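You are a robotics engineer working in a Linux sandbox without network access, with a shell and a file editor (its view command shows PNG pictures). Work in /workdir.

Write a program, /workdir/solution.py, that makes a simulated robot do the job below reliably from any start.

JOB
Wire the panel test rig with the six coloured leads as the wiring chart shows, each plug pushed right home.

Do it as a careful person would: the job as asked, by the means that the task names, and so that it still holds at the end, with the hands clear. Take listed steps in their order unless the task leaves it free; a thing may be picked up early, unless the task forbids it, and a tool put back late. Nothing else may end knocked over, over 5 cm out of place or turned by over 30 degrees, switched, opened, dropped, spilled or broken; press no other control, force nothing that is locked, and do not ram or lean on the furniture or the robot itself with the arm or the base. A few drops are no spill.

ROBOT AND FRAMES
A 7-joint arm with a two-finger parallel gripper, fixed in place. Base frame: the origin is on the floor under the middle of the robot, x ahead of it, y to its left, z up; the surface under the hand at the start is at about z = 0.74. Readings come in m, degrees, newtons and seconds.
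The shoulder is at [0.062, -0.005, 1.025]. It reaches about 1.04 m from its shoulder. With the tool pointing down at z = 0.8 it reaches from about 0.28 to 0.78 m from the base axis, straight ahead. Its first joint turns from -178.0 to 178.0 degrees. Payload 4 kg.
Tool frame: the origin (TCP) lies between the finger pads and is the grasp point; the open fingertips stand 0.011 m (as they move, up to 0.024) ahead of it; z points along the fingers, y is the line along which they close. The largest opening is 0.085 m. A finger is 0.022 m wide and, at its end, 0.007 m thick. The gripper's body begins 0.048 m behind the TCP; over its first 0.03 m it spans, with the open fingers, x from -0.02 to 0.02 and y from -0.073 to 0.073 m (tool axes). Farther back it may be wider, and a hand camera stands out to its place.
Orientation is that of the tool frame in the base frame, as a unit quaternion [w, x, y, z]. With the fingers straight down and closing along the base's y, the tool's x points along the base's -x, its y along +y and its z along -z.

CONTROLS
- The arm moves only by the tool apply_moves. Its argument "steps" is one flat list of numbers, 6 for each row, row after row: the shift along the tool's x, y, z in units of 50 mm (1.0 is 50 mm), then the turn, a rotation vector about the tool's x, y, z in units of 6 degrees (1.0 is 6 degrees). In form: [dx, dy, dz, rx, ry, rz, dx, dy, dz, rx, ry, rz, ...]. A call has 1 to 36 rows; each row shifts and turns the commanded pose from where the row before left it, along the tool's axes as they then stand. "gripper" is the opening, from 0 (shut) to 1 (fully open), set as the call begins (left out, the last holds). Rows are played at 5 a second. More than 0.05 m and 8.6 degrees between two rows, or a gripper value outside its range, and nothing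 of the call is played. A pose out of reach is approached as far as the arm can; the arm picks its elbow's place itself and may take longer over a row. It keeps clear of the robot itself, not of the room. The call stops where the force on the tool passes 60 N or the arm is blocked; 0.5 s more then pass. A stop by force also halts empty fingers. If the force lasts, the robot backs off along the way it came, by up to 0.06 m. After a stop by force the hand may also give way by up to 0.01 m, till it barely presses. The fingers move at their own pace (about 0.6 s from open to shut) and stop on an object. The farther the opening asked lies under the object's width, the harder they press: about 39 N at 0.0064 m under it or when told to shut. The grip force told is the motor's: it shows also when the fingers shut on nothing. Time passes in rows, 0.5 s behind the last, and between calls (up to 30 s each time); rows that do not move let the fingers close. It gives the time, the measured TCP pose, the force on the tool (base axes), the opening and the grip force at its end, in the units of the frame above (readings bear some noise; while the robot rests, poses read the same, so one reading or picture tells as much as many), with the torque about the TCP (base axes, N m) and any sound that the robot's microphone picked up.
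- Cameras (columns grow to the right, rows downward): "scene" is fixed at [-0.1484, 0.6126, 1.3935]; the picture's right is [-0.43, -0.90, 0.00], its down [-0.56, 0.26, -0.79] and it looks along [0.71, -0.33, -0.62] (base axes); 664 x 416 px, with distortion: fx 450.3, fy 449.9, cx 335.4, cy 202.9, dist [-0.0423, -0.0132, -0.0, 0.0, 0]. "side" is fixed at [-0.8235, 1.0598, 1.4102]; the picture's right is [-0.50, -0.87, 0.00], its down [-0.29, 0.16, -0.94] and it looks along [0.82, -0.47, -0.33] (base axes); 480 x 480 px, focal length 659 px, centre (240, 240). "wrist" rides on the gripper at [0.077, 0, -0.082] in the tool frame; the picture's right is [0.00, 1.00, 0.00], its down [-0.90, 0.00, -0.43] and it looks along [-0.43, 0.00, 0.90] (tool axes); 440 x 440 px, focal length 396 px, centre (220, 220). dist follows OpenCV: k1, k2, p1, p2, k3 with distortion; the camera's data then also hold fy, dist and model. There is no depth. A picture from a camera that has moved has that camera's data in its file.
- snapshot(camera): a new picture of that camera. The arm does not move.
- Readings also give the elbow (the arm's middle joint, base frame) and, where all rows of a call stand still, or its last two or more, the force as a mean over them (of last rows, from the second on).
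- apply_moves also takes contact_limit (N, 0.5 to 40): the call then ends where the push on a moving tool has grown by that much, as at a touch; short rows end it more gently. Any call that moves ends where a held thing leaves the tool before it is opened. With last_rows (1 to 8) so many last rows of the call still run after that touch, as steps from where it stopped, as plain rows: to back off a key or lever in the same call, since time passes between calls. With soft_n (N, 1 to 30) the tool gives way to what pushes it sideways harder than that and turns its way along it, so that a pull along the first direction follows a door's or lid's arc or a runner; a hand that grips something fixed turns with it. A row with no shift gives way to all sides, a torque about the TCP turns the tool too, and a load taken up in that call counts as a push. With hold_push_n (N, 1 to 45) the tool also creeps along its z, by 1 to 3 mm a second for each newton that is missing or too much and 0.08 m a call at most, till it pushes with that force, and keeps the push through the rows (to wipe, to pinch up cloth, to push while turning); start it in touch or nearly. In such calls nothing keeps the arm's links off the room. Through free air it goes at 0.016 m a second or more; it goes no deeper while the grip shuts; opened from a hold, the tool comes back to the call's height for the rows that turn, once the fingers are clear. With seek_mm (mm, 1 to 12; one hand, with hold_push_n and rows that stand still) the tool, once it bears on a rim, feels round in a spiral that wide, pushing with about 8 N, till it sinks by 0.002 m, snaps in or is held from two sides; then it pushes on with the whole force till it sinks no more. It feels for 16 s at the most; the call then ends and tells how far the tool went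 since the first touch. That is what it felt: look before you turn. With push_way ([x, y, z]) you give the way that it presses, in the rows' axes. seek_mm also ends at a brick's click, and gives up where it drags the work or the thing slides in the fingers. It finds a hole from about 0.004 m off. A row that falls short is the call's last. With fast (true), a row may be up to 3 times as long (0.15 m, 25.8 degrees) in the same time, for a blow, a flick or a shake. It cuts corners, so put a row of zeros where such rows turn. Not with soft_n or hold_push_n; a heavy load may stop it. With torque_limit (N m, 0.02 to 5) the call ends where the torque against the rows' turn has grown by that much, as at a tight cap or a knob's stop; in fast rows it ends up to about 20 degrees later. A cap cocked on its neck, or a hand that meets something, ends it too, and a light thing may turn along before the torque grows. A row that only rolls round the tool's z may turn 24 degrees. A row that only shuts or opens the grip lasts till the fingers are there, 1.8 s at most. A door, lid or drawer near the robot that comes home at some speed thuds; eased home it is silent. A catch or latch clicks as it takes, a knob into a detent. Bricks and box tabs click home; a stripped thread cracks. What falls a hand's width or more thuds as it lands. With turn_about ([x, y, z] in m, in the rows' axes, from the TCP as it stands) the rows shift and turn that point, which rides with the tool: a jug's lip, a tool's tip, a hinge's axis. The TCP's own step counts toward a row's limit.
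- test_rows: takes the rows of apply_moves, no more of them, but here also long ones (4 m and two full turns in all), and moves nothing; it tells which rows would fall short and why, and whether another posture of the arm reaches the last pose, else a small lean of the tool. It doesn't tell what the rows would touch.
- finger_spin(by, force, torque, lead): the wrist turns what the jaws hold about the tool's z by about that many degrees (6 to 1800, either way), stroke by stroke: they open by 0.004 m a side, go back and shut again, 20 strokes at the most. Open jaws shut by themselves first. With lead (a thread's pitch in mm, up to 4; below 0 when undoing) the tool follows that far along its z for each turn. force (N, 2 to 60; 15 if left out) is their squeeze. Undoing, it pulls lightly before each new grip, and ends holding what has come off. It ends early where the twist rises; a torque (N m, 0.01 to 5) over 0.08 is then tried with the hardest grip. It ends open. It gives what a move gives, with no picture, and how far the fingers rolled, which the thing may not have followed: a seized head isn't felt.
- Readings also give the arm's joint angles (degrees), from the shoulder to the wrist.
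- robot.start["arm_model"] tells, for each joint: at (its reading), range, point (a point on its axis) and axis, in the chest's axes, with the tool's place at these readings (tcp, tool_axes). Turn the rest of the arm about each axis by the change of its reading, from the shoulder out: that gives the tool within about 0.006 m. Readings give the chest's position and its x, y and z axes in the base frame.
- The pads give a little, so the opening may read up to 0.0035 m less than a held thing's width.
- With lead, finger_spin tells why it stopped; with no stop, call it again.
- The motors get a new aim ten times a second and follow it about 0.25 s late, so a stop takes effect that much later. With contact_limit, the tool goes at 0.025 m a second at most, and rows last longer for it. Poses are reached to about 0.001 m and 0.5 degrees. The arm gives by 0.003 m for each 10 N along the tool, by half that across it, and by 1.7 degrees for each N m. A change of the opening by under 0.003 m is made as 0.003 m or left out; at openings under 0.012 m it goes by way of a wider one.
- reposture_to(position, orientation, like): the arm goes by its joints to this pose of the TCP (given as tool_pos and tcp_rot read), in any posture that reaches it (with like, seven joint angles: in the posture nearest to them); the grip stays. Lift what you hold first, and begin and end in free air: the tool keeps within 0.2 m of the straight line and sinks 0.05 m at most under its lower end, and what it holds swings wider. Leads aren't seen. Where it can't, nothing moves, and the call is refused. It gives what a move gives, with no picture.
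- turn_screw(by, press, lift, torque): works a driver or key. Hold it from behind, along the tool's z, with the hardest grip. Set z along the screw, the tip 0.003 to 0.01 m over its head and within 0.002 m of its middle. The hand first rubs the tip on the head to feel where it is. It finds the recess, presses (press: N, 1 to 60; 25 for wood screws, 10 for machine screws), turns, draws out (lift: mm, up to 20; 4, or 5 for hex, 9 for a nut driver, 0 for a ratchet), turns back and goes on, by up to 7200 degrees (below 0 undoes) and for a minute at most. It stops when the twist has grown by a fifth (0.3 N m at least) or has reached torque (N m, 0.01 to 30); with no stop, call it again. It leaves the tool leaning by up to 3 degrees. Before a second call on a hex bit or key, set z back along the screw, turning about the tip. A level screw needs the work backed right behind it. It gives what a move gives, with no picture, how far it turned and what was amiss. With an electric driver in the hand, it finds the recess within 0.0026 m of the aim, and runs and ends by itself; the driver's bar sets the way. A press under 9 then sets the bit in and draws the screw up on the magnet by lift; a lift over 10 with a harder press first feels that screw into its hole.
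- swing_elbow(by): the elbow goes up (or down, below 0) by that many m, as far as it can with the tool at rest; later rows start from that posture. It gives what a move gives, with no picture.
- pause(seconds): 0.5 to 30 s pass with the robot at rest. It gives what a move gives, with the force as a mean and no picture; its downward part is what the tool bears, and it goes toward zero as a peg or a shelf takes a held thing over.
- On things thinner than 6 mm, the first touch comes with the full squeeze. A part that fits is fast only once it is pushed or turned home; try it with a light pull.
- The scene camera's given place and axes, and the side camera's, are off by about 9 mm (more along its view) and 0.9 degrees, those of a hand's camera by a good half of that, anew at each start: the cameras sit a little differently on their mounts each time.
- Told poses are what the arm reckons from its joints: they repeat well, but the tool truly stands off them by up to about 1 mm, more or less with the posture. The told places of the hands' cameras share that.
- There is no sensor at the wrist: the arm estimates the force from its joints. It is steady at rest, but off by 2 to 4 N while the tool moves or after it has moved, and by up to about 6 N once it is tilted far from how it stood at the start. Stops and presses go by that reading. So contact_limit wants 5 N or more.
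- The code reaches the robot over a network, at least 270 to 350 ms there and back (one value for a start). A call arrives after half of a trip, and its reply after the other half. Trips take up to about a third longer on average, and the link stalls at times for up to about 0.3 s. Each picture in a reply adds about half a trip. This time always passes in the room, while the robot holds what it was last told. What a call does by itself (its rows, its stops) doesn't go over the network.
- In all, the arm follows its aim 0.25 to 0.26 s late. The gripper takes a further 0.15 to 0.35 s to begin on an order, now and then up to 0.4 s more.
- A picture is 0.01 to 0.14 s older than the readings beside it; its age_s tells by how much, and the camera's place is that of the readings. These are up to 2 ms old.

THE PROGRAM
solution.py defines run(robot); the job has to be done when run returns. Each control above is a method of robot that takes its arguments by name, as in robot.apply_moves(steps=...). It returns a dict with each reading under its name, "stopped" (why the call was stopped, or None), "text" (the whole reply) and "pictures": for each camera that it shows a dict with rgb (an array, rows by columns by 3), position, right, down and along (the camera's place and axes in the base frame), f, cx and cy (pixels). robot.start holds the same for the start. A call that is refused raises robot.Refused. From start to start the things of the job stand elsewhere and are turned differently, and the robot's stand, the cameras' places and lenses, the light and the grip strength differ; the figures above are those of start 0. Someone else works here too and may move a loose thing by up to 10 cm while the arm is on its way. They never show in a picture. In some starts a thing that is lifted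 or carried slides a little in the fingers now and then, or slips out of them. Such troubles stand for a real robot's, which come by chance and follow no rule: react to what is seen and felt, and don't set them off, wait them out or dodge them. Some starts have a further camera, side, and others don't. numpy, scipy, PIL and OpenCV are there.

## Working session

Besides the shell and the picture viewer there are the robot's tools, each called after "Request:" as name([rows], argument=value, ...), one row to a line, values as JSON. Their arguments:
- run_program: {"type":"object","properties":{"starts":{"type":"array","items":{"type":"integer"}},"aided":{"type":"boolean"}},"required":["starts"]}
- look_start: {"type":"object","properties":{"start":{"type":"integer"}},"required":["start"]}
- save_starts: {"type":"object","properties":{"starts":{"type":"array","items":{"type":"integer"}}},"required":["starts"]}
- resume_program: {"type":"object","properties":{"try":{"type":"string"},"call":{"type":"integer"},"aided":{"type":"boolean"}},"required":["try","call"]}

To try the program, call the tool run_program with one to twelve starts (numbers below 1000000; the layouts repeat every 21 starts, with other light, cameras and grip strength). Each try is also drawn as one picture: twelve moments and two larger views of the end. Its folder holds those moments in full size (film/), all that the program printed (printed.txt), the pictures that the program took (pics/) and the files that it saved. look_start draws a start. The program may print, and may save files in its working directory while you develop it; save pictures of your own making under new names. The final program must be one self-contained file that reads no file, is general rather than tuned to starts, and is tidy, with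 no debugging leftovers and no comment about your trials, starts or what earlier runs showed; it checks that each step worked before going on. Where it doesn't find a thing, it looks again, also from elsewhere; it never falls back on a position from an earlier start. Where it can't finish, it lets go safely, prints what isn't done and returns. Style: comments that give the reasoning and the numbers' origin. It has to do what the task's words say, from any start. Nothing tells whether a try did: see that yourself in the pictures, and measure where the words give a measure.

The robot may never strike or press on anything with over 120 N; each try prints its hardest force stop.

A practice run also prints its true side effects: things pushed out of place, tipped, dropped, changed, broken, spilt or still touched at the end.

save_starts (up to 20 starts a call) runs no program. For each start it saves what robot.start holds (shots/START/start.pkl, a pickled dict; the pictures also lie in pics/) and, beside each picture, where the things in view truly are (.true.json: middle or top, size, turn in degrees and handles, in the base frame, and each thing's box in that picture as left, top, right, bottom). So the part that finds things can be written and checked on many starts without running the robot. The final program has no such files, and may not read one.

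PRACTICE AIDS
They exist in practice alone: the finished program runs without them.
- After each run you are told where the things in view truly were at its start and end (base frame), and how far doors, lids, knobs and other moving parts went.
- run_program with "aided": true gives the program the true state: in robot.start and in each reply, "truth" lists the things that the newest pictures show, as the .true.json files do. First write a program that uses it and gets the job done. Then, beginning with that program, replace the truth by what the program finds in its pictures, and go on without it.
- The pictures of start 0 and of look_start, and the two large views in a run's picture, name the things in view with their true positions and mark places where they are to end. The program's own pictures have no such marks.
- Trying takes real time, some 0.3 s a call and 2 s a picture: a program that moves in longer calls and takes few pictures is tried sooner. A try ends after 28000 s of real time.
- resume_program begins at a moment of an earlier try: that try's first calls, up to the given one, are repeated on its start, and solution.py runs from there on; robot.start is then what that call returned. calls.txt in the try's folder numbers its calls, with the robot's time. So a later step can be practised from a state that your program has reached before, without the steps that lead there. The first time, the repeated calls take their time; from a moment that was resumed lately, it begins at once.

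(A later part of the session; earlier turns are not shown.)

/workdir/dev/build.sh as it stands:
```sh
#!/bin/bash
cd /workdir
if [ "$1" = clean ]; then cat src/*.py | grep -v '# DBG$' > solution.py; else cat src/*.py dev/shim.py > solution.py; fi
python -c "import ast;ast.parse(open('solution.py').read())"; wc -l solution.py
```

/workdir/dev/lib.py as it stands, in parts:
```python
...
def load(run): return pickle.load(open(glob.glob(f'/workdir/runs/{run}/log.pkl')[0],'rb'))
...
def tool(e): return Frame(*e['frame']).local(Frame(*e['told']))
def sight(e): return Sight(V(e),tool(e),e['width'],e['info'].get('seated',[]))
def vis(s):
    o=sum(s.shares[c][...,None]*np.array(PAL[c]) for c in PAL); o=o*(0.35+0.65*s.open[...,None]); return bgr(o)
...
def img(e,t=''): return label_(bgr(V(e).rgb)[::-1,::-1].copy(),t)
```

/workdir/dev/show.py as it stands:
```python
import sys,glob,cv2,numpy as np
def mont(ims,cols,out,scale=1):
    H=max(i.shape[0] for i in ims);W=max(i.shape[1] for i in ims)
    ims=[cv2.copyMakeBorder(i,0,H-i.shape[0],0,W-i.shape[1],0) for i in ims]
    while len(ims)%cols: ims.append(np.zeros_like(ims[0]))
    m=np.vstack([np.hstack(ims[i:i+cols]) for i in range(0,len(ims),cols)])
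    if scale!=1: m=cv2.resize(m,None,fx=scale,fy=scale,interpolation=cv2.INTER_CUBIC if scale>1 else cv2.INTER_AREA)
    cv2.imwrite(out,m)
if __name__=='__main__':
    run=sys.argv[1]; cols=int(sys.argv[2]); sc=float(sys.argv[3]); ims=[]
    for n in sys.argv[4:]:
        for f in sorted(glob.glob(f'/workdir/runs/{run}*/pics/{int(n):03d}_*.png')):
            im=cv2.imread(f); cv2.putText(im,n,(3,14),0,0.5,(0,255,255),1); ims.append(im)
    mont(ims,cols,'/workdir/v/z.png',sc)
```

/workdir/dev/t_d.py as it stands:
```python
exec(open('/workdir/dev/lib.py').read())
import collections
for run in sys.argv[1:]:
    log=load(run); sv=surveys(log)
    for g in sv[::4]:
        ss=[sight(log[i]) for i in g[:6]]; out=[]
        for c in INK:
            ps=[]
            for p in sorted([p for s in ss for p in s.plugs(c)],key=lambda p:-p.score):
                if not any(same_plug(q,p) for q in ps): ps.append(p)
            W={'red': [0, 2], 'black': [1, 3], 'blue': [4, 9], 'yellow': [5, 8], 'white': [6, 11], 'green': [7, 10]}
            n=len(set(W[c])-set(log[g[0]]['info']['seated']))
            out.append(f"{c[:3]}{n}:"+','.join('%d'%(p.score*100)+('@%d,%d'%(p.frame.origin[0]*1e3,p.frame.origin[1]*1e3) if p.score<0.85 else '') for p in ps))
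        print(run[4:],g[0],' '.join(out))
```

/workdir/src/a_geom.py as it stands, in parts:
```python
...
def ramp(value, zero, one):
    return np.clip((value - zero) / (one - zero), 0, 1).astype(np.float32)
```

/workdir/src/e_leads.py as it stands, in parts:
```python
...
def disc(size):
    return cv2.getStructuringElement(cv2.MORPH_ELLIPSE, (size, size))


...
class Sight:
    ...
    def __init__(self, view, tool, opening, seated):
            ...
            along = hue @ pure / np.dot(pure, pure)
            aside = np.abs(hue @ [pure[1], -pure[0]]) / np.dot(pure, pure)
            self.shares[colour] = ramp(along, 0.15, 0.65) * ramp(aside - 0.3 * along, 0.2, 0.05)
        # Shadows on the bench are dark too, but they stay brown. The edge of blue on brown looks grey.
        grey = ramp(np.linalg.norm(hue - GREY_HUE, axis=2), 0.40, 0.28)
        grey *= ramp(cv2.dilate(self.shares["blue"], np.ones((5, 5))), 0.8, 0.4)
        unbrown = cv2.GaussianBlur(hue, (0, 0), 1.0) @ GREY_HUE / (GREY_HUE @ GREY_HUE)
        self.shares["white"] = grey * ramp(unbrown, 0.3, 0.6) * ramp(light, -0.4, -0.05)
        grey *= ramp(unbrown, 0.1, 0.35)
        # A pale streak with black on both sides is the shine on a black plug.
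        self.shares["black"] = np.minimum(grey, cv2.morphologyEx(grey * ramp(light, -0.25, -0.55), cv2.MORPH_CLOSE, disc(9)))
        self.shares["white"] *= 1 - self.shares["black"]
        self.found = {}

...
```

```bash
cd /workdir && cat dev/shim.py dev/lib.py dev/t_x.py dev/mkres.py
```

```text
# ==== DEV SHIM ====
import pickle as _pk, time as _tm, sys as _sys, traceback as _tb
_LOG=[]
def _fr(f): return (f.origin.copy(),f.axes.copy())
_look0=Arm.look
def _look(self):
    pic=self.robot.snapshot(camera="wrist")
    st=[f.name for f in _tb.extract_stack()[-4:-1]]
    _LOG.append(dict(pic=pic['pictures']['wrist'],truth=pic.get('truth'),frame=_fr(self.frame),mount=self.mount.copy(),told=_fr(self.told),width=self.width,stack=st,t=self.reply['time_s'],info=dict(_INFO)))
    return View(pic["pictures"]["wrist"]).place(self.mount, self.frame)
_INFO={}
Arm.look=_look
_note0=Arm.note
def _note(self,reply):
    _note0(self,reply)
    ex=[l for l in reply['text'].split('\n') if l.split(':')[0] not in ('time_s','tool_pos','tcp_rot','ft_force','width','finger_force','joint angles','elbow','chest position','chest axes','mean force','ft_torque',"joints allow a turn about the tool's z of")]
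    st=[f.name for f in _tb.extract_stack()[-5:-1]]
    print('   [%6.1f #%d] %s p%s F%s w%.1f q%s %s'%(reply['time_s'],len(_LOG),'/'.join(s for s in st if s not in('play','<genexpr>')),np.round(self.tool.origin*1e3,1),np.round(self.force,1),reply['width']*1e3,[int(a) for a in reply['joint angles']],ex or ''))
Arm.note=_note
_run0=run
def run(robot):
    np.set_printoptions(suppress=True,precision=4,linewidth=200)
    t=_tm.time()
    try: _run0(robot)
    finally:
        _pk.dump(_LOG,open('log.pkl','wb'))
        print('real time %.0f cpu %.0f'%(_tm.time()-t,_tm.process_time())); print('.\n'*12)
import sys,pickle,glob,time; sys.path.insert(0,'/workdir/dev')
from show import mont
for _f in sorted(glob.glob('/workdir/src/*.py')): exec(compile(open(_f).read(),_f,'exec'))
np.set_printoptions(suppress=True,precision=4,linewidth=200)
def load(run): return pickle.load(open(glob.glob(f'/workdir/runs/{run}/log.pkl')[0],'rb'))
def V(e,ref=None):
    ref=ref or e
    return View(e['pic']).place(ref['mount'],Frame(*ref['frame']))
def bgr(x): return np.clip(x,0,255).astype(np.uint8)[:,:,::-1].copy()
def recal(log):
    views=[V(e,log[-1]) for e in log[:9]]; rig=Frame(*log[-1]['frame']); mount=log[-1]['mount']
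    for _ in range(2): rig,mount,seen,mis=adjust(views,rig,mount)
    for e in log: e['frame']=(rig.origin,rig.axes); e['mount']=mount
    return views
PAL=dict(red=(255,0,0),blue=(0,80,255),yellow=(255,255,0),green=(0,255,0),white=(255,255,255),black=(255,0,255))
def tool(e): return Frame(*e['frame']).local(Frame(*e['told']))
def sight(e): return Sight(V(e),tool(e),e['width'],e['info'].get('seated',[]))
def vis(s):
    o=sum(s.shares[c][...,None]*np.array(PAL[c]) for c in PAL); o=o*(0.35+0.65*s.open[...,None]); return bgr(o)
def crop(e,plug=None,box=(170,440,150,290),sc=1.5):
    v=V(e); im=bgr(v.rgb)[box[0]:box[1],box[2]:box[3]]; im=cv2.resize(im,None,fx=sc,fy=sc,interpolation=cv2.INTER_CUBIC)
    if plug is not None:
        for piece in PROFILE:
            o=(hull(v.project(plug.out(rings(piece))))-[box[2],box[0]]+0.5)*sc-0.5
            cv2.polylines(im,[np.round(o*16).astype(np.int32)],True,(255,255,0),1,cv2.LINE_AA,4)
    return im
def bvis(b,trace=True):
    o=sum(b.cords[c][...,None]*np.array(PAL[c]) for c in PAL)*0.7+b.unseen[...,None]*40; im=bgr(o)
    for p in b.plugs:
        paint_plug(im,map_cells,p.frame,0,PAL[p.colour][::-1])
        if trace:
            for q in map_cells(b.follow_cord(p))[:60:2]: cv2.circle(im,(int(q[0]),int(q[1])),1,(0,128,255),-1)
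    return im[::-1][:,200:1040].copy()
def label_(im,t): cv2.putText(im,str(t),(3,14),0,0.5,(0,255,255),1); return im
def surveys(log):
    out=[];cur=[]
    for i,e in enumerate(log+[dict(stack=[])]):
        if 'survey' in e['stack'] and (not cur or e['info'].get('round')==log[cur[0]]['info'].get('round')): cur.append(i)
        else:
            if cur: out.append(cur)
            cur=[i] if 'survey' in e['stack'] else []
    return out
def idx(log,name): return [i for i,e in enumerate(log) if name in e['stack']]
def img(e,t=''): return label_(bgr(V(e).rgb)[::-1,::-1].copy(),t)
exec(open('/workdir/dev/lib.py').read())
W={'red': [0, 2], 'black': [1, 3], 'blue': [4, 9], 'yellow': [5, 8], 'white': [6, 11], 'green': [7, 10]}
class A: pass
ims=[]
for run,i0 in (('010_start2',11),('010_start2',171),('010_start27',490),('010_start4',155)):
    log=load(run); ss=[sight(e) for e in log[i0:i0+6]]; a=A(); a.frame=Frame(*log[-1]['frame']); J=Job(a,W); J.seated=set(log[i0]['info']['seated'])
    t=time.time(); b=J.bench=Bench(ss,J.loose_plugs(ss)); t1=time.time(); p,s=next_move(b,W,J.seated,[0]*12); t2=time.time()
    pl=bare_place(b,p,0.06,(-75,75),[],0.3); print([round(clutter(b.taken(q),q.frame,GRIP_ZONE)) for q in b.plugs], J.spot_on_cord(p,0)[1],pl.origin,t1-t,t2-t1,time.time()-t2,[round(np.degrees(J.lean_for(15,seat(k)))) for k in (9,10,11)])
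    ims.append(bvis(b))
mont(ims,2,'v/z.png',0.85)
# usage: mkres.py RUN BODYFILE  -> solution.py that resumes with the rig's frame from RUN's log
import sys,glob,pickle,subprocess
run,body=sys.argv[1:3]
e=pickle.load(open(f'/workdir/runs/{run}/log.pkl','rb'))[-1]
s=''.join(open(f).read() for f in sorted(glob.glob('/workdir/src/*.py')))
s+=f'''

def run(robot):
    robot.start={{**robot.start,"pictures":robot.snapshot(camera="wrist")["pictures"]}}; arm=Arm(robot); arm.frame=Frame({e['frame'][0].tolist()},{e['frame'][1].tolist()}); arm.mount=np.array({e['mount'].tolist()})
    job=Job(arm,{{'red': [0, 2], 'black': [1, 3], 'blue': [4, 9], 'yellow': [5, 8], 'white': [6, 11], 'green': [7, 10]}})
'''+''.join('    '+l for l in open(body))+'\n'+open('/workdir/dev/shim.py').read()
open('/workdir/solution.py','w').write(s)
```

```bash
cd /workdir && nproc && free -g && df -h . | tail -1 && dev/build.sh && python dev/t_x.py
```

```text
2
               total        used        free      shared  buff/cache   available
Mem:               3           0           2           0           1           3
Swap:              0           0           0
/dev/vda        252G  3.3G   78G   5% /
1404 solution.py
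options [(2.77, 'black', 14, 1), (2.77, 'white', 553, 11), (2.96, 'green', 304, 7), (2.99, 'red', 159, 2), (3.15, 'yellow', 428, 8)]
spots 81 46 3
[0, 0, 0, 0, 0, 201, 0, 0, 0, 0, 0, 0] 0.0543 [-0.0238 -0.1255  0.0059] 1.134296178817749 1.061760425567627 0.0859215259552002 [15, 15, 15]
options [(3.26, 'blue', 192, 4), (3.28, 'yellow', 431, 5), (3.94, 'black', -9, 3), (4.16, 'blue', 322, 4), (4.63, 'blue', 192, 9)]
spots 8 2 186
[143, 0, 0, 177, 235, 0] 0.0543 [ 0.2695 -0.1255  0.0059] 0.9649679660797119 0.013646364212036133 0.03815650939941406 [15, 15, 15]
options [(0.97, 'yellow', 463, 5), (1.35, 'white', 590, 6), (1.95, 'blue', 276, 9)]
spots 94 46 3
[27, 0, 3] 0.0543 [ 0.4714 -0.0955  0.0059] 1.02980637550354 0.004160642623901367 0.04024004936218262 [15, 15, 22]
options [(1.95, 'white', 570, 11), (1.95, 'blue', 212, 4), (1.95, 'red', 73, 2), (1.95, 'green', 377, 10), (2.27, 'black', 42, 3)]
spots 37 26 3
[0, 0, 0, 0, 0, 0, 0, 319, 0] 0.0543 [ 0.6278 -0.1255  0.0059] 1.1171679496765137 0.0832362174987793 0.05802750587463379 [15, 15, 15]
```

View /workdir/v/z.png

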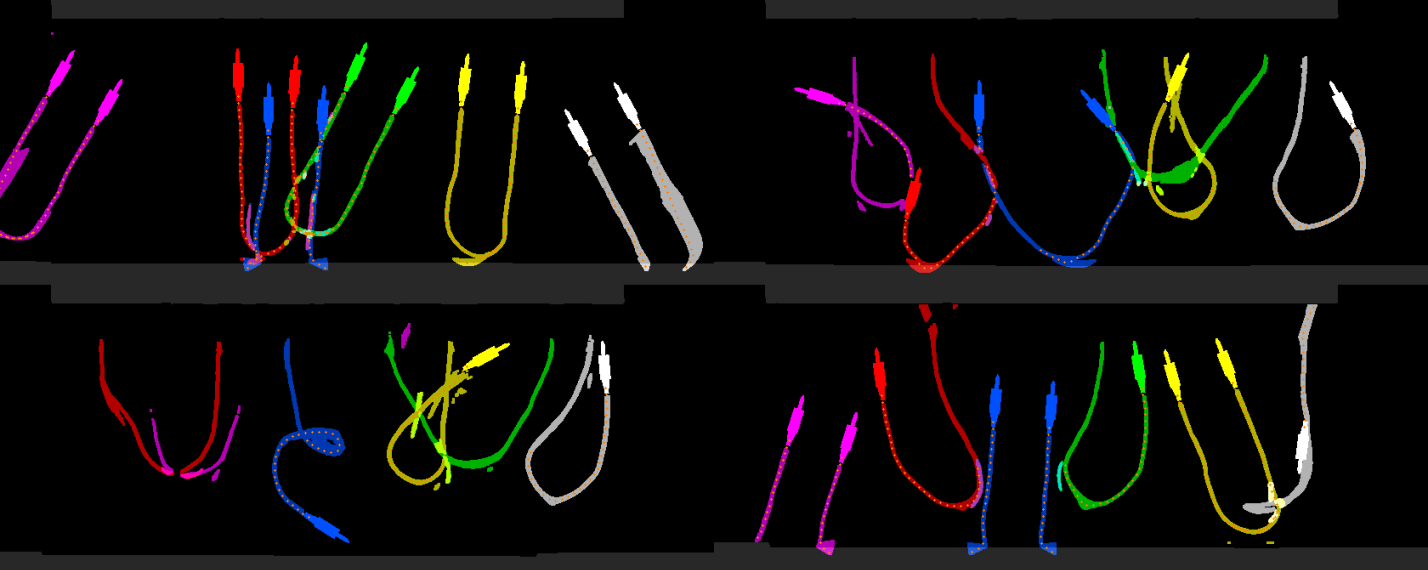

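```bash
cd /workdir && cat > dev/t_k.py <<'E'
exec(open('/workdir/dev/lib.py').read())
log=load('010_start27'); ims=[]
es=log[490:496]
es=sorted(es,key=lambda e:tool(e).origin[0])[:3]
for e in es: ims.append(img(e))
for e in es: ims.append(vis(sight(e))[::-1,::-1].copy())
mont(ims,3,'v/z.png',1.0)
E
python dev/t_k.py
```

```text
(no output)
```

View /workdir/v/z.png

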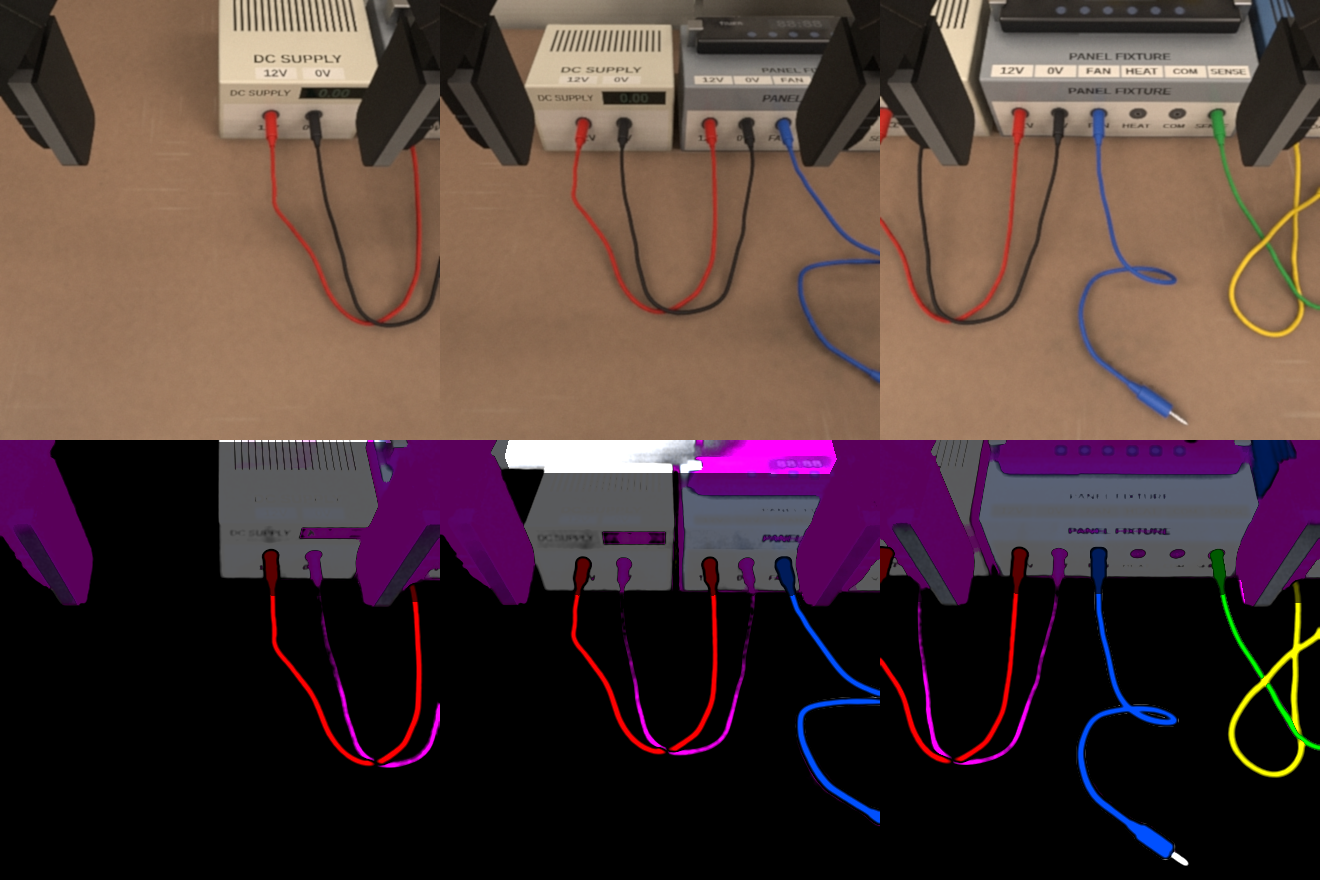

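```bash
cd /workdir && python - <<'E'
import re
s=open('src/e_leads.py').read()
old="""        grey *= ramp(unbrown, 0.1, 0.35)
"""
new="""        # A blurred black cord takes on some brown, but it is far darker than what lies on both sides of it.
        grey *= np.maximum(ramp(unbrown, 0.1, 0.35), ramp(cv2.morphologyEx(light, cv2.MORPH_BLACKHAT, disc(11)), 0.45, 0.65))
"""
assert old in s
open('src/e_leads.py','w').write(s.replace(old,new))
E
cat > dev/t_k.py <<'E'
exec(open('/workdir/dev/lib.py').read())
ims=[];vs=[]
for run,i,k in (('010_start27',490,1),('010_start2',171,3),('010_start4',155,3)):
    log=load(run)
    e=sorted(log[i:i+6],key=lambda e:tool(e).origin[0])[k]
    ims.append(img(e)); vs.append(vis(sight(e))[::-1,::-1].copy())
mont(ims+vs,3,'v/z.png',1.0)
E
python dev/t_k.py
```

```text
(no output)
```

View /workdir/v/z.png

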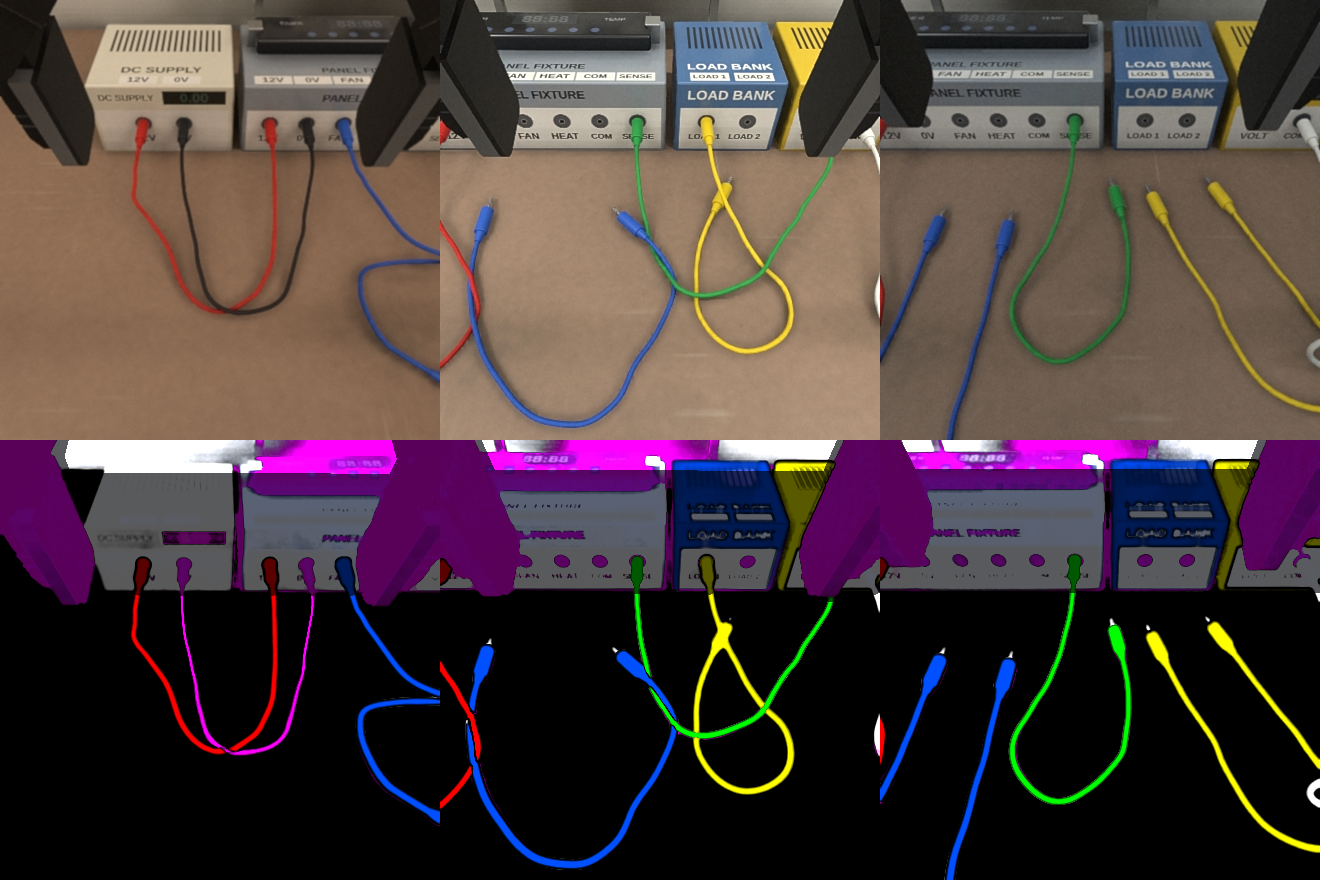

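```bash
cd /workdir && sed -i 's/disc(11)), 0.45, 0.65))/disc(11)), 0.35, 0.55))/' src/e_leads.py && python dev/t_d.py 010_start27 2>&1 | tail -5 | cut -c1-300; dev/build.sh
```

```text
start27 237 red1:99 bla1:99 blu2:98 yel1:99 whi2:99,99 gre2:98,98
start27 308 red1:99 bla1:99 blu2: yel1:98 whi2:99,99 gre2:99,98
start27 370 red1:99 bla0: blu1:99 yel1:98 whi2:99,99 gre2:98,98
start27 447 red0: bla0: blu1:99 yel1:96 whi1:99,74@495,-176 gre1:98
start27 490 red0: bla0: blu1:99 yel1:91 whi1:99,77@603,-16 gre0:
1405 solution.py
```

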